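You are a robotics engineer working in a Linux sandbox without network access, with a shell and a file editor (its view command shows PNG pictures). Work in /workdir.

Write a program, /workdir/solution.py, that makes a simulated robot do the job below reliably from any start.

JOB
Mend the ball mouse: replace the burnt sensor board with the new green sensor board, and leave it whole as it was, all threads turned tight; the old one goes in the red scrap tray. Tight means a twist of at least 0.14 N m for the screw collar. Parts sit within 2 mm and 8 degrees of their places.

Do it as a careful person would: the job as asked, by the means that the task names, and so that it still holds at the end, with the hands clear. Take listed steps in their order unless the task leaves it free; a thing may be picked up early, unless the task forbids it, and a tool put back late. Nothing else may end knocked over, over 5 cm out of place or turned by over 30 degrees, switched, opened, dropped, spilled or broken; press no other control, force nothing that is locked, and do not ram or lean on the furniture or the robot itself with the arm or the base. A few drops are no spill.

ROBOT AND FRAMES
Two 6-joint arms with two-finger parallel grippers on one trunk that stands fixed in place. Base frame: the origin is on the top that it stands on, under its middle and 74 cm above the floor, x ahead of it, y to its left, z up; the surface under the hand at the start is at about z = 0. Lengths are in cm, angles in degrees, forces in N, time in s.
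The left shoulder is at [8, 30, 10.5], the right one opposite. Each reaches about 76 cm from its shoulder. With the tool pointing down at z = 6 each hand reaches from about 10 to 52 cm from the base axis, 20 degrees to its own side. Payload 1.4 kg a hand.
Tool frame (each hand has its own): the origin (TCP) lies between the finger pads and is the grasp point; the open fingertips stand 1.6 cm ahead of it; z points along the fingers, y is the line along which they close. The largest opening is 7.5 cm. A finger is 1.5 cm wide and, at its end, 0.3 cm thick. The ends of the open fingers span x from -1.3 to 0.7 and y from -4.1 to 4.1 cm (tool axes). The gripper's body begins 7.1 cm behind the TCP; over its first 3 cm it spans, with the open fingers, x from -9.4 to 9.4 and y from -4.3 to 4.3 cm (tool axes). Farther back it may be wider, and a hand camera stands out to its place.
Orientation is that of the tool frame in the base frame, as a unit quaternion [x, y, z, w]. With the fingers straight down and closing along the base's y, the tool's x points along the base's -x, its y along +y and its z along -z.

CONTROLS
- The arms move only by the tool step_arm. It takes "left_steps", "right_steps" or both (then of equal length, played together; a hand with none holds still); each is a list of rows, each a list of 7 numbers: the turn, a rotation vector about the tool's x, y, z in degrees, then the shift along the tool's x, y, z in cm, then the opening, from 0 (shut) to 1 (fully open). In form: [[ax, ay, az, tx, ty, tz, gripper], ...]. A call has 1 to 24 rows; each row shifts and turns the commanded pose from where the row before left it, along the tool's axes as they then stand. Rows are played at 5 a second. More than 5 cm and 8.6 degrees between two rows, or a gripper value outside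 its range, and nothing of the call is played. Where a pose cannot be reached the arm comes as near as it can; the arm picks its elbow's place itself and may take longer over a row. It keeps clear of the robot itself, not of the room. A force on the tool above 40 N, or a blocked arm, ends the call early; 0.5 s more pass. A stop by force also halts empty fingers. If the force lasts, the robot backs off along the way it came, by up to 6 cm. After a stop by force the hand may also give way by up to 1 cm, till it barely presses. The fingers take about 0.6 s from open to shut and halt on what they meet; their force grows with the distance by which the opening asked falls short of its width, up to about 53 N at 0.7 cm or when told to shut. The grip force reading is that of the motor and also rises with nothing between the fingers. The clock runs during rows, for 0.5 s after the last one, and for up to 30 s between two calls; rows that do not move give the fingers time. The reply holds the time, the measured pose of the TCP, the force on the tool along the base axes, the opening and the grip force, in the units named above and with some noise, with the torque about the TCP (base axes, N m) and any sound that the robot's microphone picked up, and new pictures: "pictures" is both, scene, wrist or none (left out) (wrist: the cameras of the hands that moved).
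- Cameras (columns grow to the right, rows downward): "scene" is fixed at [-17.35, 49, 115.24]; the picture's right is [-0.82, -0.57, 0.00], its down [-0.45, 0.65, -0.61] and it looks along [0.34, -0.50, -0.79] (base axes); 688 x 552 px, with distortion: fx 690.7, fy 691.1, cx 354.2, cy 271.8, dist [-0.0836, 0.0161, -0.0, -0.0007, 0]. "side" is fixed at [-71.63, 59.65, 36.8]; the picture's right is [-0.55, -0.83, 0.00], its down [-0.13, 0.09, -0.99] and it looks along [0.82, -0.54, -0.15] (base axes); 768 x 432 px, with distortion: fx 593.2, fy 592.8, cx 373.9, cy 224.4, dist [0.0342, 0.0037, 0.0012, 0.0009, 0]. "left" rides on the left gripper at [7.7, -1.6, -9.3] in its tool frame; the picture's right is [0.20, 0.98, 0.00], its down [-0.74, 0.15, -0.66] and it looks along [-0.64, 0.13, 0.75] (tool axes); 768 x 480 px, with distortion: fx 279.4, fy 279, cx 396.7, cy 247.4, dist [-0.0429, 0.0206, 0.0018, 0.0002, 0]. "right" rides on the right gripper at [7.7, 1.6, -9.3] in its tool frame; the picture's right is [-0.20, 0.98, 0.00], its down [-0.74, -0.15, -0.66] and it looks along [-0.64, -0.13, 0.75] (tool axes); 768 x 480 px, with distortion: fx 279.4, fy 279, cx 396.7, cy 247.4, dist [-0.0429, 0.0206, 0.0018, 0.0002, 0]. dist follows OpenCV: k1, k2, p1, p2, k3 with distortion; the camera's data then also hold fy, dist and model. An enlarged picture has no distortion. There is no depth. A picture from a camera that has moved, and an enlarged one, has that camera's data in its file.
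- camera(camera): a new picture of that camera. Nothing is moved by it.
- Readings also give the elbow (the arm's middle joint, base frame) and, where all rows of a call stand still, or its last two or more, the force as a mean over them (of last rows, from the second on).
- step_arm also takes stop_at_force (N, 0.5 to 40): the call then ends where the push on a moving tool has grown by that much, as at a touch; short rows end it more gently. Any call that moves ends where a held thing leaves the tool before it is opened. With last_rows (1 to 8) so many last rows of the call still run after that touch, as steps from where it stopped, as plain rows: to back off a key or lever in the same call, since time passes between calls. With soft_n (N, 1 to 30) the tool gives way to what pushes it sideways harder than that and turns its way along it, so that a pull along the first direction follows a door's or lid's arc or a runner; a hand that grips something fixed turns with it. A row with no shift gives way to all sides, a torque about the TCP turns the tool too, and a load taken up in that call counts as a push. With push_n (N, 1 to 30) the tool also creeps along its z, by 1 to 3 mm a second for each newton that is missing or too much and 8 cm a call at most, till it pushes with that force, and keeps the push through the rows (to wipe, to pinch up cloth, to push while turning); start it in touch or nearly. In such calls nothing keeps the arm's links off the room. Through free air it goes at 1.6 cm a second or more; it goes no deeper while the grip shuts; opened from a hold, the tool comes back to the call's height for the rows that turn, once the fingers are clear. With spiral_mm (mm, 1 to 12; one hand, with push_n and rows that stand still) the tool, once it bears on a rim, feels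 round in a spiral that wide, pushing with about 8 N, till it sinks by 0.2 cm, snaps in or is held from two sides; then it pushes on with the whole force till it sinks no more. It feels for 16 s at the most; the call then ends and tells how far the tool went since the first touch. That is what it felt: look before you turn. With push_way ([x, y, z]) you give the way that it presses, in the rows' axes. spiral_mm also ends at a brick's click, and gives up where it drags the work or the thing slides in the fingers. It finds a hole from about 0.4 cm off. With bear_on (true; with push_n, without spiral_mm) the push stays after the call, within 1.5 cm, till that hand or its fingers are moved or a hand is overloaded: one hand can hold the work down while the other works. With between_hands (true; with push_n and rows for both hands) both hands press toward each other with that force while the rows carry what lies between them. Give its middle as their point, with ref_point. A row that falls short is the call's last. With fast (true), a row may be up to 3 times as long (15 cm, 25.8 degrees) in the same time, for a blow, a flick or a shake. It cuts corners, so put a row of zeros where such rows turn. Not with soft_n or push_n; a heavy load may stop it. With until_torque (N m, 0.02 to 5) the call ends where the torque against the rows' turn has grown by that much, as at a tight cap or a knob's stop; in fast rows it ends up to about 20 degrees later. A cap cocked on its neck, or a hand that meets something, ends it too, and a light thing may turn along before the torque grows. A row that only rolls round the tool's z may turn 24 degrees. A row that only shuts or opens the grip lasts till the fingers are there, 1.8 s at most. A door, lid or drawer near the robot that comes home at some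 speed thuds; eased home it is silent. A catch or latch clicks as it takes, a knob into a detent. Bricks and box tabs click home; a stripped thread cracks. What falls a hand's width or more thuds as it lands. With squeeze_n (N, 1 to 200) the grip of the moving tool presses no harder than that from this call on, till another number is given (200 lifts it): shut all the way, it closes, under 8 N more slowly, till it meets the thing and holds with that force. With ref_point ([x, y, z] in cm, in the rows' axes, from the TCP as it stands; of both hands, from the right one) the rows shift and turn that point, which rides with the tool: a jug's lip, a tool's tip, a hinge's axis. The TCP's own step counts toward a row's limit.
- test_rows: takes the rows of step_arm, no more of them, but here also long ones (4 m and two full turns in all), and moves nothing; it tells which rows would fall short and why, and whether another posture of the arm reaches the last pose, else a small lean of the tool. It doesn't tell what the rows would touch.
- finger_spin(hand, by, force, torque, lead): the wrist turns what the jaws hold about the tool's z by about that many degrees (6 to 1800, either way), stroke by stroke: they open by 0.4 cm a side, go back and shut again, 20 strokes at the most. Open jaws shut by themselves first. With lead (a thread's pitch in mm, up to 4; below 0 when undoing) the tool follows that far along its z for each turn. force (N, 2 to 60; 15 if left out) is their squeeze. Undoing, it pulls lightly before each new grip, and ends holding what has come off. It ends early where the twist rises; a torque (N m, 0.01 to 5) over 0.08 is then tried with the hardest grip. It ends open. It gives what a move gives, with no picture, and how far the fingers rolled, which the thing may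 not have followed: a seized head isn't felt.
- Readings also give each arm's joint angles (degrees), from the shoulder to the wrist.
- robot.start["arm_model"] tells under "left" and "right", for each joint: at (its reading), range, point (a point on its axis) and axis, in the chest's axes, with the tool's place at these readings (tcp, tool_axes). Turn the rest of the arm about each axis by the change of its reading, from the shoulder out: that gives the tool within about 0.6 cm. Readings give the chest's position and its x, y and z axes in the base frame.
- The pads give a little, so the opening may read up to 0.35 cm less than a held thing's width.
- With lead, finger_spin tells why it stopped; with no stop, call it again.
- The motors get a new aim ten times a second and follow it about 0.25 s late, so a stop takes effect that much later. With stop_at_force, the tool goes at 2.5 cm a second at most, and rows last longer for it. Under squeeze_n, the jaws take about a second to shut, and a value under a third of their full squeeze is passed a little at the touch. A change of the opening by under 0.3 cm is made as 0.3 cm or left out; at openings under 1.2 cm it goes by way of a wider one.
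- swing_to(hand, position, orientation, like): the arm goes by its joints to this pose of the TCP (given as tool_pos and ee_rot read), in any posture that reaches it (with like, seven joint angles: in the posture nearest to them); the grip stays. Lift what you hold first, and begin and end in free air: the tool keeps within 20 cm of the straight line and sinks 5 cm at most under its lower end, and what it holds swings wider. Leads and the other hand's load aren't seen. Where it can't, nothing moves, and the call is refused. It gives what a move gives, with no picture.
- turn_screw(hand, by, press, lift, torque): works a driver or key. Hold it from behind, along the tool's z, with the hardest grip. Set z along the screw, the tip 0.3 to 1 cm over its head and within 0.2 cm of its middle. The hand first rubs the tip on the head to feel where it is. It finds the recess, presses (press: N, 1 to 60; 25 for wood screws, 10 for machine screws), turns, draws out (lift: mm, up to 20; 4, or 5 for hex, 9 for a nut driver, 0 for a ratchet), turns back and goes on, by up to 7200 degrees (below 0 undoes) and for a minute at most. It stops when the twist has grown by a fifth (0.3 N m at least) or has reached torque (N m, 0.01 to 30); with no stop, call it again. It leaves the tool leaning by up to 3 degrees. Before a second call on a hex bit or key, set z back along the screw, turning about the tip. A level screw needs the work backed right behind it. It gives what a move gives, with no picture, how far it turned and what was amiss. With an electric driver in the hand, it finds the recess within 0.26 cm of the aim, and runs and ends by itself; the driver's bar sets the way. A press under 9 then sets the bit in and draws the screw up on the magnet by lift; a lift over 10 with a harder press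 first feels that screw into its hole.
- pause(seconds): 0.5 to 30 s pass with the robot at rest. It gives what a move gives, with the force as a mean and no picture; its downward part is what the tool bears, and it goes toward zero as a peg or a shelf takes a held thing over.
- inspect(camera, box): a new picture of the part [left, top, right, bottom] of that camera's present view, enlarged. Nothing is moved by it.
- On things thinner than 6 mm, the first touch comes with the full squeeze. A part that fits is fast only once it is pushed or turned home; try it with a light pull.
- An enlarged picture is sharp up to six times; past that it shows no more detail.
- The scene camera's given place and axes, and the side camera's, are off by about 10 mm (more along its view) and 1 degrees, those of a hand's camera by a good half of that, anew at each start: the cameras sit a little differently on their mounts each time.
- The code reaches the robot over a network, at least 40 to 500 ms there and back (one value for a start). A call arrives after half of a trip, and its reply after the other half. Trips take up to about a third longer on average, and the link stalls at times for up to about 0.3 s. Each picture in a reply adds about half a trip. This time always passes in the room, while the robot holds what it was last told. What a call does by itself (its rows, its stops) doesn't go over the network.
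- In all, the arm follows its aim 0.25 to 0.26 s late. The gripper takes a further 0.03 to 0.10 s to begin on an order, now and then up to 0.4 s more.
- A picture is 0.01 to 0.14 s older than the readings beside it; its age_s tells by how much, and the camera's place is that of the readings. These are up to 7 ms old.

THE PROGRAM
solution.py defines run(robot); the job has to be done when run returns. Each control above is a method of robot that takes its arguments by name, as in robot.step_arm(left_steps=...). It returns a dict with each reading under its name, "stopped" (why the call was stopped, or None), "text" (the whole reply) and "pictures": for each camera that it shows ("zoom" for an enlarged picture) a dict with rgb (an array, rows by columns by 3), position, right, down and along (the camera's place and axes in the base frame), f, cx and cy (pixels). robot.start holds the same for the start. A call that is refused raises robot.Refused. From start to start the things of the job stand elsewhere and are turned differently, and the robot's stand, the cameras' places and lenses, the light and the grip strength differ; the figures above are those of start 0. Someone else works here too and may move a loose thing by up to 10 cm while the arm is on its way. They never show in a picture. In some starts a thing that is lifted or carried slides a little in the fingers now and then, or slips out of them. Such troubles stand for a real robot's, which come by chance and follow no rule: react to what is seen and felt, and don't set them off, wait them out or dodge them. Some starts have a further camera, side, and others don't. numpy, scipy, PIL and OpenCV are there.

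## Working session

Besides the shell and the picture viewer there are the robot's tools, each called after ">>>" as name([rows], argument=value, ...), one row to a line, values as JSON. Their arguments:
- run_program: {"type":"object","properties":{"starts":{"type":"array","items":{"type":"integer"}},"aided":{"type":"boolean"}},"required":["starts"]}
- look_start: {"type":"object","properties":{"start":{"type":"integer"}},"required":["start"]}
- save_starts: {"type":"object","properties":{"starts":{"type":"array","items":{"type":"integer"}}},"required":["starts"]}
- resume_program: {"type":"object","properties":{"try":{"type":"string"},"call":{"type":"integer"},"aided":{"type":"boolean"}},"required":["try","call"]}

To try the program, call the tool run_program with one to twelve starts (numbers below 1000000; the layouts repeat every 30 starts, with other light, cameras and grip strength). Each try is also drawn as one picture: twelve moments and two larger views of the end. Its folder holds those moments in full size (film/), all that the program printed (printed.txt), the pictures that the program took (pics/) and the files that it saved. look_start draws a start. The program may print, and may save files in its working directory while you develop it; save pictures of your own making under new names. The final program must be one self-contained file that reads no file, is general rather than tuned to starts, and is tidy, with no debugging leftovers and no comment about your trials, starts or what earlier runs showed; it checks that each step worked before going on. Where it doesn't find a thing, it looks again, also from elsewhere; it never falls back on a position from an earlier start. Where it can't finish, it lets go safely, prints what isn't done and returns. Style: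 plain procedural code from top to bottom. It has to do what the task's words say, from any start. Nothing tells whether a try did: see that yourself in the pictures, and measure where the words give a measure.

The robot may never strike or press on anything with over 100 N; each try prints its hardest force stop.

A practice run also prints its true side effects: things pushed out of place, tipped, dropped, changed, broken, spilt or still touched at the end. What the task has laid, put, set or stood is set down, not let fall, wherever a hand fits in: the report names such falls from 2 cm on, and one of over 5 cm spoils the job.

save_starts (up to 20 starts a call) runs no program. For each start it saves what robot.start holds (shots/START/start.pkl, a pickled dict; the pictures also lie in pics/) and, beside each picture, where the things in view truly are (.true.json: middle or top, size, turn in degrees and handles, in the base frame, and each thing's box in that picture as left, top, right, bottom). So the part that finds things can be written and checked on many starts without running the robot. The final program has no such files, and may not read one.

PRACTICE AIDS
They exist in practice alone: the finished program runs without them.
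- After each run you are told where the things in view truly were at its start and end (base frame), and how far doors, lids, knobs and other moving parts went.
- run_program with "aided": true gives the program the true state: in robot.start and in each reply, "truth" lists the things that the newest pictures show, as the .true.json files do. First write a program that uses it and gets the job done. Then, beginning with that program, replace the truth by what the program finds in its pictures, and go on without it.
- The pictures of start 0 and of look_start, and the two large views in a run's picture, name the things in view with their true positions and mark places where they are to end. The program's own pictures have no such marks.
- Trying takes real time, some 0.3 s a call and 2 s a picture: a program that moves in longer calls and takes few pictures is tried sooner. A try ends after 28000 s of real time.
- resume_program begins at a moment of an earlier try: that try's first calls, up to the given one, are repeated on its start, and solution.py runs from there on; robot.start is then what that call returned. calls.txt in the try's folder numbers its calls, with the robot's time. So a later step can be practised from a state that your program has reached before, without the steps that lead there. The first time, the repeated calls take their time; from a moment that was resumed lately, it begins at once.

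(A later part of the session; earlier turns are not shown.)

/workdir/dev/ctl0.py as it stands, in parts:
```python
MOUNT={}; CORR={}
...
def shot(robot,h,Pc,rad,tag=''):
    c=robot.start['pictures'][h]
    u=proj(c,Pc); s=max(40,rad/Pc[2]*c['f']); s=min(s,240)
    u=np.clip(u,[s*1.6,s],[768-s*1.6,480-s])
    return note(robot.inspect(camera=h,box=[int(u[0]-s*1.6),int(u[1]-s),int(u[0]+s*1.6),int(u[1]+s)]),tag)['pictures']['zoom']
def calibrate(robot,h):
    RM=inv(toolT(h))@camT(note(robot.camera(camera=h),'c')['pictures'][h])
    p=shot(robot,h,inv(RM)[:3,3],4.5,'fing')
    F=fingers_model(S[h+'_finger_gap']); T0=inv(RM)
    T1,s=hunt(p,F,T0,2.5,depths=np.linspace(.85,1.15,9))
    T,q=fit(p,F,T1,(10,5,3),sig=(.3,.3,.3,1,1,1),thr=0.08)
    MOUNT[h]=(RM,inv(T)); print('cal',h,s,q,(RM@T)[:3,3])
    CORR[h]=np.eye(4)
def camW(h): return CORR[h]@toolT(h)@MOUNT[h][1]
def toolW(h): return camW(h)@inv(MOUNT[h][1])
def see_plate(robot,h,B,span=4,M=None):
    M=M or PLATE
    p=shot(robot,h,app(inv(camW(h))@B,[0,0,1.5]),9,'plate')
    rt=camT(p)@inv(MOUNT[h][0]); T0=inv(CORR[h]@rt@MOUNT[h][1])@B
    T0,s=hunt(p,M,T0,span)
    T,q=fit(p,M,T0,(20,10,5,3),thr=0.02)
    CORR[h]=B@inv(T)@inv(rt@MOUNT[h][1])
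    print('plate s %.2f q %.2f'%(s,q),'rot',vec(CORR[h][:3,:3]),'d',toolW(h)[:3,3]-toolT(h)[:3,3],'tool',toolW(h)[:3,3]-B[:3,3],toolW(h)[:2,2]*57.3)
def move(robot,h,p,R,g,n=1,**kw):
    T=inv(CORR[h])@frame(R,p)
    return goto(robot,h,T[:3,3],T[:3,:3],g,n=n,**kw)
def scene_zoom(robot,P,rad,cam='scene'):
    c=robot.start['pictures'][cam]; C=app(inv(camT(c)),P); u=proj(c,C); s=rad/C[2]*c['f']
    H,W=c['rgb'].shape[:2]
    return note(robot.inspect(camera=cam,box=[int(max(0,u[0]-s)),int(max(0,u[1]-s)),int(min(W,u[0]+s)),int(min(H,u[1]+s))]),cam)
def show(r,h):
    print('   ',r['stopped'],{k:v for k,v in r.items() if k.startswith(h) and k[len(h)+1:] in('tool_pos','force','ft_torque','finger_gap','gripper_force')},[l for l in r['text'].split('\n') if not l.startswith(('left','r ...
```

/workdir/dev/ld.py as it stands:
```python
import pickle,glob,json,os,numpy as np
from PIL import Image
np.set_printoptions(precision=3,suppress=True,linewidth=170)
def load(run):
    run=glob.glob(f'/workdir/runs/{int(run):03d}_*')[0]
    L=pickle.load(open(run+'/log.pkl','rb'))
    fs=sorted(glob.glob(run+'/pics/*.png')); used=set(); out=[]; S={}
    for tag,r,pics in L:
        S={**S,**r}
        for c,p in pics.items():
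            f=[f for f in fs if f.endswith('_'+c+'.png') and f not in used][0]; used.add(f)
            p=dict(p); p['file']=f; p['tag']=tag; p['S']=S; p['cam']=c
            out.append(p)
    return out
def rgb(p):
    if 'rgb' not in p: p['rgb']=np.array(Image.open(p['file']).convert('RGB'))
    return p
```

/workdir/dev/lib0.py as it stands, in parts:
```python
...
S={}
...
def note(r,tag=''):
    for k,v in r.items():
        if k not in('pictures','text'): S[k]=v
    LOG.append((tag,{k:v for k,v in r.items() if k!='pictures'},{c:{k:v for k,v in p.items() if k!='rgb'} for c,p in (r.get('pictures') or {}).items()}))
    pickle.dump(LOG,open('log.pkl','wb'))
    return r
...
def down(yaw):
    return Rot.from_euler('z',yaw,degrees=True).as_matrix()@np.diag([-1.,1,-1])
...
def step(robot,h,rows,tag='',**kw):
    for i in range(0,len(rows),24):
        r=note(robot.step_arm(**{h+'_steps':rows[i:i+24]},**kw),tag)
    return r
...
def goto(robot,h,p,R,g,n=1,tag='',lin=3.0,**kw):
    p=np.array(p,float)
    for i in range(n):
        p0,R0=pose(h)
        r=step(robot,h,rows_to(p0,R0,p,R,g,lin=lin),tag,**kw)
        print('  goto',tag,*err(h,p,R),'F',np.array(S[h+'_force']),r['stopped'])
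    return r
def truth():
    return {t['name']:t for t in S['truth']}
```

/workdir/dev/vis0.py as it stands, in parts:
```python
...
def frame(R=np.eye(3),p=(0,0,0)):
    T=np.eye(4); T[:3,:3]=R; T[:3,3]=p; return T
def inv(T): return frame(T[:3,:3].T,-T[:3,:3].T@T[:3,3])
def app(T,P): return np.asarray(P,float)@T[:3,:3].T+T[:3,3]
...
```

```bash
cd /workdir; cat > dev/e5.py <<'EOF'
def views(robot,h,B,c,yaw,z,rad,tag,g=1,plate=True,yaws=(0,-50,50)):
    for dy in yaws:
        move(robot,h,[c[0],c[1],z],down(yaw+dy),g)
        if plate: see_plate(robot,h,B,1.5)
        shot(robot,h,app(inv(camW(h)),c),rad,tag)
    print([t for t in S['truth'] if t['name'] not in SEEN]); SEEN.update(t['name'] for t in S['truth'])
SEEN=set()
def radial(P): return np.degrees(np.arctan2(P[1]-30,P[0]-6))
def setdown(robot,h,P,z,g,tag):
    y=radial(P)
    move(robot,h,[P[0],P[1],z+7],down(y),0)
    move(robot,h,[P[0],P[1],z+1.2],down(y),0,n=2)
    shot(robot,h,app(inv(MOUNT[h][1]),[0,0,1]),5,tag+'_held')
    r=step(robot,h,[[0,0,0,0,0,.15,0]]*20,stop_at_force=6); show(r,h); print('down',toolW(h)[:3,3],z)
    step(robot,h,[[0]*6+[g]])
    shot(robot,h,app(inv(MOUNT[h][1]),[0,0,1]),5,tag+'_open')
    move(robot,h,[P[0],P[1],z+7],down(y),g)
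def run(robot):
    note(robot.start); SEEN.update(truth())
    T=truth(); b=np.array(T['mouse base']['centre']); b[2]=0; B=frame(p=b); ringp=np.array(T['ball ring']['centre'])
    h='left'; sy=30
    yaw=radial(b)
    calibrate(robot,h)
    goto(robot,h,[30,sy*0.7,15],down(yaw),1)
    move(robot,h,b+[0,0,13],down(yaw),1)
    see_plate(robot,h,B)
    move(robot,h,b+[0,0,11],down(yaw-90),1,n=1)
    see_plate(robot,h,B,1)
    for k in range(5):
        move(robot,h,b+[0,0,4.6+k*.1],down(yaw-90),1,n=2)
        see_plate(robot,h,B,1)
        r=step(robot,h,[[0]*6+[0]],squeeze_n=30)
        r=step(robot,h,[[0,0,-7.5,0,0,-.2*7.5/360,0]]*(24 if k<4 else 12))
        if k<4:
            r=step(robot,h,[[0]*6+[1]]+[[0,0,15,0,0,0,1]]*12)
            see_plate(robot,h,B,1)
    for z in (6,8,10,12.5):
        move(robot,h,b+[0,0,z],down(yaw),0); see_plate(robot,h,B,1); scene_zoom(robot,b+[0,0,6],9)
    setdown(robot,h,[16,12],3,1,'collar')
    move(robot,h,[16,12,13],down(radial([16,12])),1)
    views(robot,h,B,b+[0,0,4.5],yaw,11,5,'m_ball')
    move(robot,h,b+[0,0,7.6],down(yaw),.7,n=2)
    r=step(robot,h,[[0]*6+[0]],squeeze_n=15); show(r,h)
    move(robot,h,b+[0,0,11],down(yaw),0)
    setdown(robot,h,ringp,2.5,.7,'ball')
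    views(robot,h,B,b+[0,0,3.5],yaw,9.5,4,'m_seat')
    t=[t for t in S['truth'] if 'seat' in t['name'] and abs(t['centre'][1]-b[1])<2][0]; z0,z1=t['foot_top_z']
    move(robot,h,b+[0,0,z1-.5],down(yaw),1,n=2)
    r=step(robot,h,[[0]*6+[0]],squeeze_n=20); show(r,h)
    move(robot,h,b+[0,0,z1+3],down(yaw),0); shot(robot,h,app(inv(MOUNT[h][1]),[0,0,3]),5,'seat_up')
    move(robot,h,b+[0,0,11],down(yaw),0)
    setdown(robot,h,[32,27],z1-.5-z0,1,'seat')
    views(robot,h,B,b+[0,0,3.3],yaw,7.5,3,'m_lens')
    t=[t for t in S['truth'] if t['name'] not in T and 'seat' not in t['name'] and abs(t['centre'][1]-b[1])<2]; t.sort(key=lambda t:-t['foot_top_z'][1]); z0,z1=t[0]['foot_top_z']
    move(robot,h,b+[0,0,8],down(-90),.45,n=1); see_plate(robot,h,B,1)
    move(robot,h,b+[0,0,z0+1.85],down(-90),.45,n=2); see_plate(robot,h,B,1); shot(robot,h,app(inv(MOUNT[h][1]),[0,0,1.5]),3,'lens_pre')
    r=step(robot,h,[[0]*6+[0]],squeeze_n=15); show(r,h)
    move(robot,h,b+[0,0,z0+3.5],down(-90),0); shot(robot,h,app(inv(MOUNT[h][1]),[0,0,2]),3,'lens_up')
    move(robot,h,b+[0,0,10],down(-90),0)
    setdown(robot,h,[23,31],1.85,.45,'lens')
    views(robot,h,B,b+[0,0,3],yaw,7,3,'m_burnt')
    t=[t for t in S['truth'] if 'burnt' in t['name']][0]; z0,z1=t['foot_top_z']
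    move(robot,h,b+[0,0,8],down(-90),.35,n=1); see_plate(robot,h,B,1)
    move(robot,h,b+[0,0,z0+2.0],down(-90),.35,n=2); see_plate(robot,h,B,1); shot(robot,h,app(inv(MOUNT[h][1]),[0,0,1.5]),3,'burnt_pre')
    r=step(robot,h,[[0]*6+[0]],squeeze_n=15); show(r,h)
    move(robot,h,b+[0,0,z0+3.5],down(-90),0); shot(robot,h,app(inv(MOUNT[h][1]),[0,0,2]),3,'burnt_up')
    move(robot,h,b+[0,0,10],down(-90),0)
    setdown(robot,h,[35,-8],2.0,.35,'burnt')
    views(robot,h,B,b+[0,0,2.6],yaw,6.5,3,'m_bare',yaws=(0,-40,-80,40,80))
    scene_zoom(robot,b+[0,0,2],6,'side')
    move(robot,h,b+[0,0,12],down(yaw),1)
    for P,z,rad,tag in(([32,27,2],7.5,4,'t_seat'),([23,31,.5],4,2,'t_lens'),([16,12,3],10,5,'t_collar')):
        move(robot,h,[P[0],P[1],12],down(radial(P)),1)
        views(robot,h,B,np.array(P),radial(P),z,rad,tag,plate=False)
        move(robot,h,[P[0],P[1],12],down(radial(P)),1)
    move(robot,h,[30,35,14],down(0),1)
    scene_zoom(robot,b+[0,0,2],6,'side')
EOF
cat dev/lib0.py dev/vis0.py dev/ctl0.py dev/e5.py > solution.py
```

```text
(no output)
```

>>> run_program(starts=[23], aided=true)

```text
start 23: the program crashed; ended at 110 s after 91 calls; force stops 0; side effects: none; picture: runs/011_start23/film.png
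truly, at the start (base frame, cm): green sensor board middle [38.8, 16.3, 1.6], turned -51.0 degrees; red ball middle [25.8, 1.0, 6.7], turned -90.0 degrees; screw collar middle [25.8, 1.0, 4.6], turned -90.0 degrees; red scrap tray top [27.1, -26.9, 0.4], turned -91.0 degrees; scrap tray middle [27.1, -26.9, 1.4], turned -91.0 degrees; sensor rest middle [38.8, 16.3, 0.6], turned -51.0 degrees; ball ring middle [23.8, 20.0, 0.3], turned -90.0 degrees; leaflet middle [55.9, -9.7, 13.3], turned -86.0 degrees; thumb nut middle [35.8, 58.5, 0.6], turned -90.0 degrees; mouse base middle [25.8, 1.0, 1.9], turned -90.0 degrees
truly, at the end (base frame, cm): green sensor board middle [38.8, 16.3, 1.6], turned -51.0 degrees; yellow lens middle [25.8, 1.0, 4.0], turned -90.0 degrees; bearing cup middle [25.8, 1.0, 4.2], turned -88.0 degrees; red ball middle [23.8, 20.0, 1.8], turned -57.0 degrees; screw collar middle [16.7, 12.3, 3.0], turned -6.0 degrees; burnt sensor board middle [25.8, 1.0, 3.7], turned -90.0 degrees; red scrap tray top [27.1, -26.9, 0.4], turned -91.0 degrees; mouse base middle [25.8, 1.0, 1.9], turned -90.0 degrees; scrap tray middle [27.1, -26.9, 1.4], turned -91.0 degrees; ball ring middle [23.8, 20.0, 0.3], turned -90.0 degrees; sensor rest middle [38.8, 16.3, 0.6], turned -51.0 degrees; leaflet middle [55.9, -9.7, 13.3], turned -86.0 degrees
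 [-0.49 -0.04  0.78] F [ 1.   0.5 -0.2] None
  goto  [-0.02  0.01  0.07] [-0.15  0.29 -0.1 ] F [-1.4  3.3  0.4] None
    None {'left_tool_pos': [25.45, -0.28, 7.92], 'left_force': [-0.3, 0.7, 1.5], 'left_ft_torque': [-0.06, 0.02, 0.01], 'left_finger_gap': 3.3, 'left_gripper_force': 9.1} ['time: 91.4']
  goto  [-0.01 -0.01 -0.48] [ 0.26  0.32 -0.24] F [-0.8  0.5 -2.2] None
  goto  [-0.06  0.09  0.37] [ 0.11 -0.5  -0.24] F [ 1.8 -1.4  0.5] None
  goto  [0.11 0.03 0.19] [ 0.07 -0.6   0.23] F [ 0.8 -1.1  4.9] None
  goto  [0.16 0.07 0.18] [ 0.08 -0.12  0.33] F [-3.8  1.2  3.2] None
    stopped in row 5 (left hand): the force on the tool changed by as much as was asked; the commanded pose now lies on the row's line, as far along as the tool got {'left_tool_pos': [24.27, 18.69, 3.25], 'left_force': [-0.9, 0.8, 1.4], 'left_ft_torque': [0.04, 0.01, -0.01], 'left_finger_gap': 3.3, 'left_gripper_force': 9.3} ['time: 98.2', "stopped in row 5 (left hand): the force on the tool changed by as much as was asked; the commanded pose now lies on the row's line, as far along as the tool got"]
down [23.77 20.06  3.99] 2.5
  goto  [-0.11 -0.04 -0.3 ] [-0.12  0.41  0.09] F [-3.   0.6 -2.1] None
  goto  [ 0.04 -0.03  0.15] [-0.33 -0.27  0.02] F [-3.3  5.2 -1.8] None
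plate s 0.99 q 0.99 rot [3.26 2.2  2.19] d [ 0.58  1.15 -0.2 ] tool [ 0.25 -0.02  9.69] [0.45 0.19]
  goto  [ 0.04  0.09 -0.01] [ 0.48  0.36 -0.04] F [-1.6  4.  -2.4] None
plate s 0.99 q 1.00 rot [3.61 1.73 2.05] d [ 0.52  1.32 -0.33] tool [-0.02  0.25  9.35] [0.07 0.82]
  goto  [ 0.02 -0.17 -0.08] [-0.04 -0.28 -0.52] F [ 0.5 -1.5  0.4] None
plate s 0.98 q 0.97 rot [2.78 2.41 1.87] d [ 0.44  1.08 -0.27] tool [-0.07 -0.4   9.49] [-0.42 -0.89]
[{'name': 'yellow lens', 'centre': [25.8, 1.0, 4.0], 'size': [2.1, 1.9, 1.0], 'yaw': -90.0, 'tilt': 0, 'foot_top_z': [3.5, 4.5]}, {'name': 'burnt sensor board', 'centre': [25.8, 1.0, 3.7], 'size': [3.3, 3.3, 0.9], 'yaw': -90.0, 'tilt': 0, 'foot_top_z': [3.3, 4.2]}]
Traceback (most recent call last):
  File "solution.py", line 246, in run
    t=[t for t in S['truth'] if 'seat' in t['name'] and abs(t['centre'][1]-b[1])<2][0]; z0,z1=t['foot_top_z']
      ~~~~~~~~~~~~~~~~~~~~~~~~~~~~~~~~~~~~~~~~~~~~~~~~~~~~~~~~~~~~~~~~~~~~~~~~~~~~~^^^
IndexError: list index out of range
```

```bash
cd /workdir; R=$(ls -d runs/* | tail -1); sed 's/left_//g' $R/printed.txt | grep -v 'goto\|^plate' | cut -c1-700;  tail -1 $R/calls.txt; python3 -c "
import sys; sys.path.insert(0,'dev')
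from ld import *
for i,p in enumerate(load(11)):
    if p['tag']!='plate': print(i,p['tag'],os.path.basename(p['file'])[:3],end=' | ')
"
```

```text
cal left 0.9619808259035277 0.9764705882352941 [ 0.87 -0.27 -0.35]
    stopped in row 4 (left hand): the force on the tool changed by as much as was asked; the commanded pose now lies on the row's line, as far along as the tool got {'tool_pos': [16.14, 10.86, 3.24], 'force': [0.3, 1.1, 0.3], 'ft_torque': [0.06, 0.04, -0.03], 'finger_gap': 5.75, 'gripper_force': 27.8} ['time: 74.7', "stopped in row 4 (left hand): the force on the tool changed by as much as was asked; the commanded pose now lies on the row's line, as far along as the tool got"]
down [15.89 12.12  4.14] 3
[{'name': 'bearing cup', 'centre': [25.7, 1.0, 4.2], 'size': [4.8, 4.8, 3.7], 'yaw': -87.0, 'tilt': 0, 'foot_top_z': [2.3, 6.0]}]
    None {'tool_pos': [25.45, -0.28, 7.92], 'force': [-0.3, 0.7, 1.5], 'ft_torque': [-0.06, 0.02, 0.01], 'finger_gap': 3.3, 'gripper_force': 9.1} ['time: 91.4']
    stopped in row 5 (left hand): the force on the tool changed by as much as was asked; the commanded pose now lies on the row's line, as far along as the tool got {'tool_pos': [24.27, 18.69, 3.25], 'force': [-0.9, 0.8, 1.4], 'ft_torque': [0.04, 0.01, -0.01], 'finger_gap': 3.3, 'gripper_force': 9.3} ['time: 98.2', "stopped in row 5 (left hand): the force on the tool changed by as much as was asked; the commanded pose now lies on the row's line, as far along as the tool got"]
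down [23.77 20.06  3.99] 2.5
[{'name': 'yellow lens', 'centre': [25.8, 1.0, 4.0], 'size': [2.1, 1.9, 1.0], 'yaw': -90.0, 'tilt': 0, 'foot_top_z': [3.5, 4.5]}, {'name': 'burnt sensor board', 'centre': [25.8, 1.0, 3.7], 'size': [3.3, 3.3, 0.9], 'yaw': -90.0, 'tilt': 0, 'foot_top_z': [3.3, 4.2]}]
Traceback (most recent call last):
  File "solution.py", line 246, in run
    t=[t for t in S['truth'] if 'seat' in t['name'] and abs(t['centre'][1]-b[1])<2][0]; z0,z1=t['foot_top_z']
      ~~~~~~~~~~~~~~~~~~~~~~~~~~~~~~~~~~~~~~~~~~~~~~~~~~~~~~~~~~~~~~~~~~~~~~~~~~~~~^^^
IndexError: list index out of range
91 109.5 s inspect
0  000 | 1  000 | 2  000 | 3  000 | 4 c 001 | 5 fing 002 | 18 scene 053 | 20 scene 056 | 22 scene 059 | 24 scene 062 | 25 collar_held 067 | 26 collar_open 070 | 28 m_ball 076 | 30 m_ball 080 | 32 m_ball 083 | 33 ball_held 093 | 34 ball_open 096 | 36 m_seat 101 | 38 m_seat 105 | 40 m_seat 108 | 
```

```bash
cd /workdir; python3 - <<'EOF'
s=open('dev/e5.py').read()
s=s.replace("'seat' in t['name']","'cup' in t['name']").replace("'seat' not in t['name']","'cup' not in t['name']")
s=s.replace("    r=step(robot,h,[[0,0,0,0,0,.15,0]]*20,stop_at_force=6); show(r,h); print('down',toolW(h)[:3,3],z)",
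"""    for k in range(9):
        r=step(robot,h,[[0,0,0,0,0,.1,0]]*2); print('down %.2f'%(toolW(h)[2,3]-z),np.array(S[h+'_force']))""")
s=s.replace("t=[t for t in S['truth'] if 'cup' in t['name'] and abs(t['centre'][1]-b[1])<2][0]; z0,z1=t['foot_top_z']","z0,z1=2.3,6.0")
import re
s=re.sub(r"t=\[t for t in S\['truth'\] if t\['name'\] not in T.*","z0,z1=3.5,4.5",s)
s=re.sub(r"t=\[t for t in S\['truth'\] if 'burnt'.*","z0,z1=3.3,4.2",s)
s=s.replace("[16,12],3,1,'collar'","[16,12],2.9,1,'collar'").replace("ringp,2.5","ringp,2.7")
open('dev/e5.py','w').write(s)
EOF
cat dev/lib0.py dev/vis0.py dev/ctl0.py dev/e5.py > solution.py
```

```text
(no output)
```

>>> run_program(starts=[23], aided=true)

```text
start 23: the program ran to its end; ended at 275 s after 242 calls; force stops 0; side effects: none; picture: runs/012_start23/film.png
truly, at the start (base frame, cm): green sensor board middle [38.8, 16.3, 1.6], turned -51.0 degrees; red ball middle [25.8, 1.0, 6.7], turned -90.0 degrees; screw collar middle [25.8, 1.0, 4.6], turned -90.0 degrees; red scrap tray top [27.1, -26.9, 0.4], turned -91.0 degrees; scrap tray middle [27.1, -26.9, 1.4], turned -91.0 degrees; sensor rest middle [38.8, 16.3, 0.6], turned -51.0 degrees; ball ring middle [23.8, 20.0, 0.3], turned -90.0 degrees; leaflet middle [55.9, -9.7, 13.3], turned -86.0 degrees; thumb nut middle [35.8, 58.5, 0.6], turned -90.0 degrees; mouse base middle [25.8, 1.0, 1.9], turned -90.0 degrees
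truly, at the end (base frame, cm): green sensor board middle [38.8, 16.3, 1.6], turned -51.0 degrees; yellow lens middle [23.5, 29.1, 0.5], turned 5.0 degrees; bearing cup middle [32.3, 25.7, 1.9], turned -42.0 degrees; red ball middle [23.8, 20.0, 1.8], turned -60.0 degrees; screw collar middle [16.6, 12.1, 3.0], turned -6.0 degrees; burnt sensor board middle [33.1, -6.3, 0.4], turned -55.0 degrees; red scrap tray top [27.1, -26.9, 0.4], turned -91.0 degrees; scrap tray middle [27.1, -26.9, 1.4], turned -91.0 degrees; ball ring middle [23.8, 20.0, 0.3], turned -90.0 degrees; sensor rest middle [38.8, 16.3, 0.6], turned -51.0 degrees; leaflet middle [55.9, -9.7, 13.3], turned -86.0 degrees; thumb nut middle [35.8, 58.5, 0.6], turned -90.0 degrees; mouse base middle [25.8, 1.0, 1.9], turned -89.0 degrees
1] [-1.69 -1.77 -4.06] F [-5.3  6.8 -2.9] None
  goto  [-0.56  0.56  1.28] [-2.37 -2.04 -3.39] F [-6.7  8.1 -3.3] None
down 2.28 [-1.5  1.6 -1. ]
down 1.92 [-1.8  2.5 -2.1]
down 1.80 [-1.4  1.2 -0.7]
down 1.56 [ 1.6 -1.8  0.1]
down 1.33 [ 1.4 -2.7  1.1]
down 1.14 [ 2.3 -3.3  1.2]
down 1.01 [-4.5  7.2 -1. ]
down 0.93 [ 2.2 -3.3  0.4]
down 0.71 [ 4.9 -7.9  0.7]
  goto  [-0.21  0.25 -4.68] [-2.24 -1.96 -2.37] F [-4.4  7.3 -2.9] None
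  goto  [-0.58  0.72  0.65] [2.57 1.84 0.06] F [ 3.4 -3.8  0.6] None
plate s 0.95 q 0.94 rot [3.59 2.37 1.64] d [ 0.64  1.16 -0.18] tool [-0.58  0.6   7.26] [-2.27  2.58]
  goto  [-0.06  0.25 -0.26] [0.48 0.33 0.18] F [ 2.9 -4.6  1.1] None
plate s 0.98 q 0.96 rot [3.44 1.93 1.63] d [ 0.61  1.4  -0.32] tool [-0.08  0.43  6.16] [0.11 0.34]
  goto  [0.1  0.02 0.05] [-0.06 -0.11  0.02] F [ 0.7 -2.6  1. ] None
plate s 0.97 q 0.92 rot [3.53 1.44 1.62] d [ 0.66  1.47 -0.47] tool [0.13 0.11 6.43] [0.6  0.04]
  goto  [-0.21 -0.07  0.01] [-0.    0.06 -0.55] F [ 1.2 -2.6  0.5] None
plate s 0.90 q 0.89 rot [2.84 2.72 1.2 ] d [ 0.45  1.13 -0.28] tool [-0.42 -0.4   6.71] [-1.38 -0.73]
  goto  [-0.04 -0.08 -0.07] [ 0.04 -0.11  0.08] F [ 1.5 -1.5  1. ] None
plate s 0.96 q 0.92 rot [2.15 2.66 1.36] d [ 0.5   1.14 -0.33] tool [ 0.02 -0.09  6.38] [ 0.18 -0.64]
[]
  goto  [0.15 0.21 0.11] [-0.49  0.18  0.66] F [ 2.7 -3.2  0.7] None
  goto  [ 0.13 -0.18  0.03] [ 0.25 -0.45 -0.42] F [ 4.2 -1.2  1.8] None
  goto  [-0.02 -0.17  0.21] [ 0.03 -0.2  -0.2 ] F [0.7 0.9 1.3] None
  goto  [ 0.03  0.16 -0.22] [-0.44  0.55  0.63] F [ 0.6  0.6 -0.5] None
  goto  [-0.09 -0.08 -0.12] [ 0.43 -0.14 -0.79] F [ 3.7 -1.4  0. ] None
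[]
  goto  [0.1  0.12 0.04] [-0.09  0.05  0.71] F [ 3.4 -0.9  2.1] None
  goto  [ 0.   -0.05  0.07] [ 0.28  0.19 -0.4 ] F [3.1 0.3 2.2] None
  goto  [0.03 0.04 0.02] [-0.18 -0.5   0.18] F [0.3 0.6 0.8] None
  goto  [ 0.15 -0.11  0.05] [-0.28  0.22  0.18] F [ 0.5 -0.8 -0.3] None
  goto  [-0.13  0.06 -0.04] [ 0.37 -0.18 -0.66] F [ 2.3 -0.2 -0.1] None
[]
  goto  [-0.08 -0.01 -0.18] [-0.21  0.66  0.5 ] F [-0.2 -1.9 -2.5] None
  goto  [0.08 0.12 0.08] [-0.22 -0.2   0.3 ] F [-0.8  3.3 -2.5] None
  goto  [ 0.08 -0.16  0.14] [ 0.01 -0.07 -0.02] F [1.5 0.3 2.7] None
  goto  [-0.03  0.06 -0.16] [ 0.09 -0.01 -0.06] F [-0.6 -2.   0. ] None
  goto  [-0.07 -0.03  0.  ] [ 0.15 -0.27 -0.67] F [-1.2  2.7 -1. ] None
[]
  goto  [ 0.02  0.15 -0.11] [-0.14  0.16  0.39] F [-0.7  1.7 -1.9] None
  goto  [-0.09 -0.15  0.41] [ 0.43 -0.22 -0.35] F [-2.7 -1.8 -1.8] None
```

```bash
cd /workdir; R=$(ls -d runs/* | tail -1); sed 's/left_//g' $R/printed.txt | grep -v 'goto\|^plate' | cut -c1-200;  tail -1 $R/calls.txt; python3 -c "
import sys; sys.path.insert(0,'dev')
from ld import *
for i,p in enumerate(load(12)):
    if p['tag']!='plate': print(p['tag'],os.path.basename(p['file'])[:3],end=' | ')
"
```

```text
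cal left 0.9619390160445953 0.9764705882352941 [ 0.87 -0.27 -0.35]
down 1.18 [0.4 0.3 4.3]
down 1.19 [0.4 0.7 4.1]
down 1.15 [-0.1  0.8  6.8]
down 1.14 [ 0.2 -1.2  8.4]
down 1.13 [-0.5  0.1  9. ]
down 1.12 [ 0.5  0.3 11.8]
down 1.10 [-1.3 -0.4 14.4]
down 1.09 [-1.7 -1.3 15.4]
down 1.08 [-0.7 -0.9 18.3]
[{'name': 'bearing cup', 'centre': [25.8, 1.0, 4.2], 'size': [4.8, 4.8, 3.7], 'yaw': -89.0, 'tilt': 0, 'foot_top_z': [2.3, 6.0]}]
    None {'tool_pos': [25.52, -0.33, 7.92], 'force': [-0.4, -1.1, 2.5], 'ft_torque': [0.0, 0.03, 0.01], 'finger_gap': 3.3, 'gripper_force': 8.9} ['time: 100.1']
down 1.21 [-0.8  0.6  3.4]
down 1.18 [-1.1 -0.1  4.9]
down 1.18 [ 0.9 -0.5  6.2]
down 1.16 [-1.4  1.   8.4]
down 0.95 [-0.1  1.2  7. ]
down 0.81 [-0.4  1.4  7.8]
down 0.51 [0.1 0.2 7.1]
down 0.34 [-0.7  2.   7.2]
down 0.34 [0.2 0.3 8.8]
[{'name': 'yellow lens', 'centre': [25.8, 1.0, 4.0], 'size': [2.1, 1.9, 1.0], 'yaw': -89.0, 'tilt': 0, 'foot_top_z': [3.5, 4.5]}, {'name': 'burnt sensor board', 'centre': [25.8, 1.0, 3.7], 'size': [3.
    None {'tool_pos': [25.38, -0.22, 5.52], 'force': [-1.7, 1.5, -0.4], 'ft_torque': [-0.07, 0.0, 0.01], 'finger_gap': 4.73, 'gripper_force': 17.8} ['time: 131.2']
down 0.88 [-2.8  0.7 -0.2]
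down 0.69 [ 3.7 -1.  -0.5]
down 0.49 [-1.7 -0.2 -0.1]
down 0.47 [-1.1 -0.1  3. ]
down 0.45 [1.2 0.7 4.5]
down 0.43 [ 1.1 -0.1  5.8]
down 0.42 [1.1 0.1 5.9]
down 0.40 [-0.2 -0.1  6.5]
down 0.33 [1.5 0.1 8.7]
[]
    None {'tool_pos': [25.19, -0.4, 5.46], 'force': [0.1, -0.4, 0.4], 'ft_torque': [-0.01, -0.01, -0.02], 'finger_gap': 1.87, 'gripper_force': 15.3} ['time: 166.6']
down 1.42 [ 0.9 -0.2  6.3]
down 1.40 [0.7 0.3 9. ]
down 1.38 [ 0.4  0.2 11.7]
down 1.37 [ 1.7  0.3 13.2]
down 1.36 [ 0.6  0.7 15.5]
down 1.34 [ 0.2  0.2 17.7]
down 1.34 [-0.1  0.6 18.8]
down 1.32 [ 0.4  0.6 20.9]
down 1.29 [ 0.3  0.9 22.4]
[]
    None {'tool_pos': [25.25, -0.51, 5.58], 'force': [1.2, -1.6, 1.1], 'ft_torque': [0.0, 0.03, 0.01], 'finger_gap': 1.14, 'gripper_force': 17.6} ['time: 202.6']
down 2.28 [-1.5  1.6 -1. ]
down 1.92 [-1.8  2.5 -2.1]
down 1.80 [-1.4  1.2 -0.7]
down 1.56 [ 1.6 -1.8  0.1]
down 1.33 [ 1.4 -2.7  1.1]
down 1.14 [ 2.3 -3.3  1.2]
down 1.01 [-4.5  7.2 -1. ]
down 0.93 [ 2.2 -3.3  0.4]
down 0.71 [ 4.9 -7.9  0.7]
[]
[]
[]
[]
242 274.7 s inspect
 000 |  000 |  000 |  000 | c 001 | fing 002 | scene 053 | scene 056 | scene 059 | scene 062 | collar_held 067 | collar_open 080 | m_ball 086 | m_ball 089 | m_ball 093 | ball_held 102 | ball_open 115 | m_seat 120 | m_seat 123 | m_seat 127 | seat_up 133 | seat_held 138 | seat_open 151 | m_lens 155 | m_lens 158 | m_lens 162 | lens_pre 168 | lens_up 172 | lens_held 177 | lens_open 189 | m_burnt 194 | m_burnt 197 | m_burnt 200 | burnt_pre 207 | burnt_up 210 | burnt_held 215 | burnt_open 227 | m_bare 232 | m_bare 235 | m_bare 238 | m_bare 241 | m_bare 244 | side 245 | t_seat 250 | t_seat 252 | t_seat 255 | t_lens 259 | t_lens 261 | t_lens 263 | t_collar 268 | t_collar 270 | t_collar 272 | side 276 | 
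```

```bash
cd /workdir; ls; ls dev runs; wc -l dev/*.py; cat dev/lib0.py dev/vis0.py
```

```text
dev
pics
runs
shots
solution.py
start0
dev:
bundle.py
ctl0.py
e1.py
e2.py
e3.py
e4.py
e5.py
ld.py
lib0.py
mont.py
t1.py
t2.py
t3.py
vis0.py

runs:
003_start23
004_start4
005_start4
006_start23
007_start20
008_start17
009_start23
010_start23
011_start23
012_start23
   39 dev/bundle.py
   37 dev/ctl0.py
   19 dev/e1.py
   38 dev/e2.py
   17 dev/e3.py
   24 dev/e4.py
   78 dev/e5.py
   17 dev/ld.py
   38 dev/lib0.py
   20 dev/mont.py
   30 dev/t1.py
   44 dev/t2.py
   17 dev/t3.py
  124 dev/vis0.py
  542 total
import numpy as np, cv2, pickle, time
from scipy.spatial.transform import Rotation as Rot
np.set_printoptions(precision=2,suppress=True,linewidth=160)
S={}
LOG=[]
def note(r,tag=''):
    for k,v in r.items():
        if k not in('pictures','text'): S[k]=v
    LOG.append((tag,{k:v for k,v in r.items() if k!='pictures'},{c:{k:v for k,v in p.items() if k!='rgb'} for c,p in (r.get('pictures') or {}).items()}))
    pickle.dump(LOG,open('log.pkl','wb'))
    return r
def pose(h):
    return np.array(S[h+'_tool_pos'],float),Rot.from_quat(S[h+'_ee_rot']).as_matrix()
def down(yaw):
    return Rot.from_euler('z',yaw,degrees=True).as_matrix()@np.diag([-1.,1,-1])
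def rows_to(p0,R0,p1,R1,g,lin=3.0,ang=7.0):
    rv=Rot.from_matrix(R0.T@R1).as_rotvec()
    n=int(max(1,np.ceil(np.linalg.norm(p1-p0)/lin),np.ceil(np.degrees(np.linalg.norm(rv))/ang)))
    rows=[];R=R0
    for i in range(n):
        rows.append([*np.degrees(rv/n),*(R.T@(p1-p0)/n),g]);R=R@Rot.from_rotvec(rv/n).as_matrix()
    return [[float(x) for x in r] for r in rows]
def step(robot,h,rows,tag='',**kw):
    for i in range(0,len(rows),24):
        r=note(robot.step_arm(**{h+'_steps':rows[i:i+24]},**kw),tag)
    return r
def err(h,p,R):
    p0,R0=pose(h)
    return p0-p,np.degrees(Rot.from_matrix(R0@R.T).as_rotvec())
def goto(robot,h,p,R,g,n=1,tag='',lin=3.0,**kw):
    p=np.array(p,float)
    for i in range(n):
        p0,R0=pose(h)
        r=step(robot,h,rows_to(p0,R0,p,R,g,lin=lin),tag,**kw)
        print('  goto',tag,*err(h,p,R),'F',np.array(S[h+'_force']),r['stopped'])
    return r
def truth():
    return {t['name']:t for t in S['truth']}
import numpy as np, cv2
from scipy.spatial.transform import Rotation as Rot
from scipy.spatial import ConvexHull
def frame(R=np.eye(3),p=(0,0,0)):
    T=np.eye(4); T[:3,:3]=R; T[:3,3]=p; return T
def inv(T): return frame(T[:3,:3].T,-T[:3,:3].T@T[:3,3])
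def app(T,P): return np.asarray(P,float)@T[:3,:3].T+T[:3,3]
def rz(a): return Rot.from_euler('z',a,degrees=True).as_matrix()
def rv(v): return Rot.from_rotvec(v,degrees=True).as_matrix()
def vec(R): return Rot.from_matrix(R).as_rotvec(degrees=True)
def camT(p):
    return frame(Rot.from_matrix(np.array([p['right'],p['down'],p['along']]).T).as_matrix(),p['position'])
def proj(p,C):
    C=np.asarray(C,float); x=C[...,0]/C[...,2]; y=C[...,1]/C[...,2]
    if 'dist' in p:
        k1,k2,p1,p2,k3=p['dist']; r=x*x+y*y; s=1+r*(k1+r*(k2+r*k3))
        x,y=x*s+2*p1*x*y+p2*(r+2*x*x),y*s+p1*(r+2*y*y)+2*p2*x*y
    return np.stack([x*p['f']+p['cx'],y*p.get('fy',p['f'])+p['cy']],-1)
def rays(p,uv):
    K=np.array([[p['f'],0,p['cx']],[0,p.get('fy',p['f']),p['cy']],[0,0,1.]])
    q=cv2.undistortPoints(np.asarray(uv,float).reshape(-1,1,2),K,np.array(p.get('dist',np.zeros(5)),float))[:,0]
    return np.c_[q,np.ones(len(q))]
def ring(r,z,n=48,x=0,y=0):
    a=np.arange(n)*2*np.pi/n; return np.c_[x+r*np.cos(a),y+r*np.sin(a),np.full(n,z)]
def lathe(prof,n=48,x=0,y=0): return np.vstack([ring(r,z,n,x,y) for r,z in prof])
def ball(r,c,n=12): return lathe([(r*np.sin(a),c+r*np.cos(a)) for a in np.linspace(0,np.pi,n+1)],2*n)
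def box(a,b,z0,z1,r=0):
    C=np.array([[sx*(a/2-r),sy*(b/2-r),z] for sx in(-1,1) for sy in(-1,1) for z in(z0+r,z1-r)])
    return C if not r else (C[:,None]+ball(r,0,8)[None]).reshape(-1,3)
def along(P,step):
    Q=np.roll(P,-1,0); L=np.linalg.norm(Q-P,axis=1); s=np.r_[0,np.cumsum(L)]
    n=max(8,int(s[-1]/step)); t=(np.arange(n)+.5)*s[-1]/n; i=np.searchsorted(s,t)-1
    D=(Q-P)[i]/L[i,None]
    return P[i]+D*(t-s[i])[:,None],D
def outline(P,Tco):
    C=app(Tco,P); return P[ConvexHull(C[:,:2]/C[:,2:]).vertices]
def planes(P):
    return np.unique(ConvexHull(P).equations.round(5),axis=0)
def hidden(E,eye,P,grow=0):
    a=E[:,:3]@eye+E[:,3]-grow; d=(P-eye)@E[:,:3].T
    with np.errstate(divide='ignore',invalid='ignore'): t=-a/d
    return np.where(d<0,t,0).max(1)<np.where(d>0,t,1).min(1).clip(max=1)
def samples(p,model,Tco,others=()):
    eye=inv(Tco)[:3,3]; PP=[];NN=[];WW=[];II=[]
    for k,(kind,pts,w,step) in enumerate(model['edges']):
        loop=outline(pts,Tco) if kind=='hull' else pts
        P,D=along(loop,step)
        L=proj(p,app(Tco,loop)); sg=np.sign(np.sum(L[:,0]*np.roll(L[:,1],-1)-L[:,1]*np.roll(L[:,0],-1)))
        t=proj(p,app(Tco,P+D*1e-3))-proj(p,app(Tco,P)); t/=np.linalg.norm(t,axis=1)[:,None]+1e-12
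        PP.append(P);NN.append(sg*np.c_[t[:,1],-t[:,0]]);WW.append(np.tile(w,(len(P),1)));II.append(np.full(len(P),k))
    P,N,W,I=map(np.concatenate,(PP,NN,WW,II))
    uv=proj(p,app(Tco,P)); H,Wd=p['rgb'].shape[:2]
    ok=(uv>3).all(1)&(uv<[Wd-4,H-4]).all(1)&(P[:,2]>model.get('zmin',-99))
    for E in model['solids']: ok&=~hidden(E,eye,P,-0.02)
    for E,T,g in others: ok&=~hidden(E,inv(T)[:3,3],app(inv(T)@Tco,P),g)
    return P[ok],N[ok],W[ok],I[ok]
def seek(p,uv,N,W,reach):
    if 'soft' not in p: p['soft']=cv2.GaussianBlur(p['rgb'].astype(np.float32),(0,0),0.8)
    s=np.arange(-reach-2,reach+3); Tn=np.c_[-N[:,1],N[:,0]]
    prof=0
    for o in(-2,0,2):
        X=(uv[:,None]+N[:,None]*s[None,:,None]+o*Tn[:,None]).astype(np.float32)
        prof=prof+cv2.remap(p['soft'],X[...,0],X[...,1],cv2.INTER_LINEAR,borderMode=cv2.BORDER_REPLICATE)/3
    d=prof[:,2:]-prof[:,:-2]; m=(prof[:,2:]+prof[:,:-2])/2+25
    g=np.where(W.any(1)[:,None],np.einsum('nsc,nc->ns',d/m,W),np.linalg.norm(d/m,axis=2)/1.7)
    s=s[1:-1]
    peak=(g[:,1:-1]>=g[:,:-2])&(g[:,1:-1]>=g[:,2:])
    sc=np.where(peak,g[:,1:-1],0)*np.exp(-.5*(s[1:-1]/reach)**2)
    i=sc.argmax(1)+1; k=np.arange(len(uv)); a,b,c=g[k,i-1],g[k,i],g[k,i+1]
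    return s[i]+np.clip((a-c)/(2*(a-2*b+c)-1e-9),-1,1),np.where(sc.max(1)>0,b,0)
def nudge(Tco,x,piv):
    R=rv(x[:3]); return Tco@frame(R,piv-R@piv+x[3:])
def fit(p,model,Tco,reaches,sig=(3,3,3,1,1,1),others=(),thr=0.04,dbg=None,noise=1.0):
    piv=np.array(model.get('piv',(0,0,0)),float); x=np.zeros(6); T0=Tco; sig=np.array(sig,float)
    for reach in reaches:
        Tco=nudge(T0,x,piv)
        P,N,W,I=samples(p,model,Tco,others)
        uv=proj(p,app(Tco,P)); off,g=seek(p,uv,N,W,reach); tgt=uv+N*off[:,None]
        w0=np.clip(g/thr-1,0,1)
        def res(x): return ((proj(p,app(nudge(T0,x,piv),P))-tgt)*N).sum(1)
        J=np.stack([(res(x+e*1e-4)-res(x))/1e-4 for e in np.eye(6)],1)
        for c in np.geomspace(reach*1.5,max(1.5,reach/4),6):
            r=res(x); w=w0*np.clip(1-(r/c)**2,0,1)**2/max(noise,reach/4)**2
            A=J.T@(J*w[:,None])+np.diag(sig**-2.)
            x=x-np.linalg.solve(A,J.T@(w*r)+x/sig**2)
    r=res(x); good=(np.abs(r)<1.5)&(w0>.3)
    if dbg is not None: dbg.update(uv=proj(p,app(nudge(T0,x,piv),P)),tgt=tgt,good=good,r=r,I=I,sd=np.sqrt(np.diag(np.linalg.inv(A))),x=x,g=g,P=P,N=N)
    return nudge(T0,x,piv),good.mean()
def draw(p,d,name,scale=1):
    im=cv2.resize(p['rgb'],None,fx=scale,fy=scale,interpolation=cv2.INTER_CUBIC)
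    im=(255*(im/255.)**0.7).astype(np.uint8)
    for u,t,g in zip(d['uv'],d['tgt'],d['good']):
        cv2.circle(im,tuple((((u+.5)*scale-.5)*16).round().astype(int)),20,(0,255,0) if g else (255,0,0),-1,cv2.LINE_AA,4)
    cv2.imwrite(name,im[...,::-1])
def hunt(p,model,Tco,span,others=(),depths=(0.93,1,1.07),yaws=(0,)):
    piv=np.array(model.get('piv',(0,0,0)),float)
    c=app(Tco,piv); px=p['f']/c[2]; k=max(1.,model['size']*px/50); n=int(span*px/k)+1
    im=cv2.GaussianBlur(cv2.resize(p['rgb'],None,fx=1/k,fy=1/k,interpolation=cv2.INTER_AREA).astype(np.float32),(0,0),1.0)
    G=[np.pad(g/(im+25),((n+2,n+2),(n+2,n+2),(0,0))) for g in np.gradient(im,axis=(1,0))]
    best=(-9,None); memo={}
    for yaw in yaws:
        for dz in depths:
            T=frame(p=c*(dz-1))@nudge(Tco,np.r_[0,0,yaw,0,0,0],piv)
            P,N,W,I=samples(p,model,T,others)
            if len(P)<8: continue
            uv=((proj(p,app(T,P))+.5)/k-.5).round().astype(int)+2; S=0
            for (u,v),nn,w,i in zip(uv,N,W,I):
                if not w.any(): continue
                if i not in memo: memo[i]=[g@w.astype(np.float32) for g in G]
                a,b=memo[i]; s=np.s_[v:v+2*n+1,u:u+2*n+1]
                S=S+np.tanh((a[s]*nn[0]+b[s]*nn[1])/model.get('edge',0.05))
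            S=S/len(P); v,u=np.unravel_index(S.argmax(),S.shape)
            if S.max()>best[0]:
                r=rays(p,[proj(p,c)+k*np.array([u-n,v-n])])[0]
                best=(S.max(),frame(p=r/np.linalg.norm(r)*np.linalg.norm(c)*dz-c*dz)@T)
    return best[1],best[0]
def finger(gap,s):
    P=np.array([[x,y,1.6] for x in(.7,-.42) for y in(0,.28)]+[[x,y,-1.2] for x in(.7,-2.9) for y in(.05,.82)]); P[:,1]=s*(P[:,1]+gap/2); return P
def finger_back(gap,s):
    P=np.array([[x,y,-1.2] for x in(.7,-4.5) for y in(.05,.82)]+[[x,y,-5.] for x in(.7,-9.4) for y in(.3,3.0)]); P[:,1]=s*(P[:,1]+gap/2); return P
def fingers_model(gap):
    return dict(edges=[('hull',finger(gap,s),(1/3,1/3,1/3),0.08) for s in(-1,1)],solids=[],zmin=-.7,size=4,piv=(0,0,1),edge=0.1)
COL=lathe([(2.95,1.6),(2.95,6),(2.0,7.5),(1,8.4)])
PLATE=dict(edges=[('hull',box(10,12,.9,1.5,.25),(.5,0,-.5),0.25)],solids=[planes(COL*[1.03,1.03,1])],size=10,edge=0.03)
```

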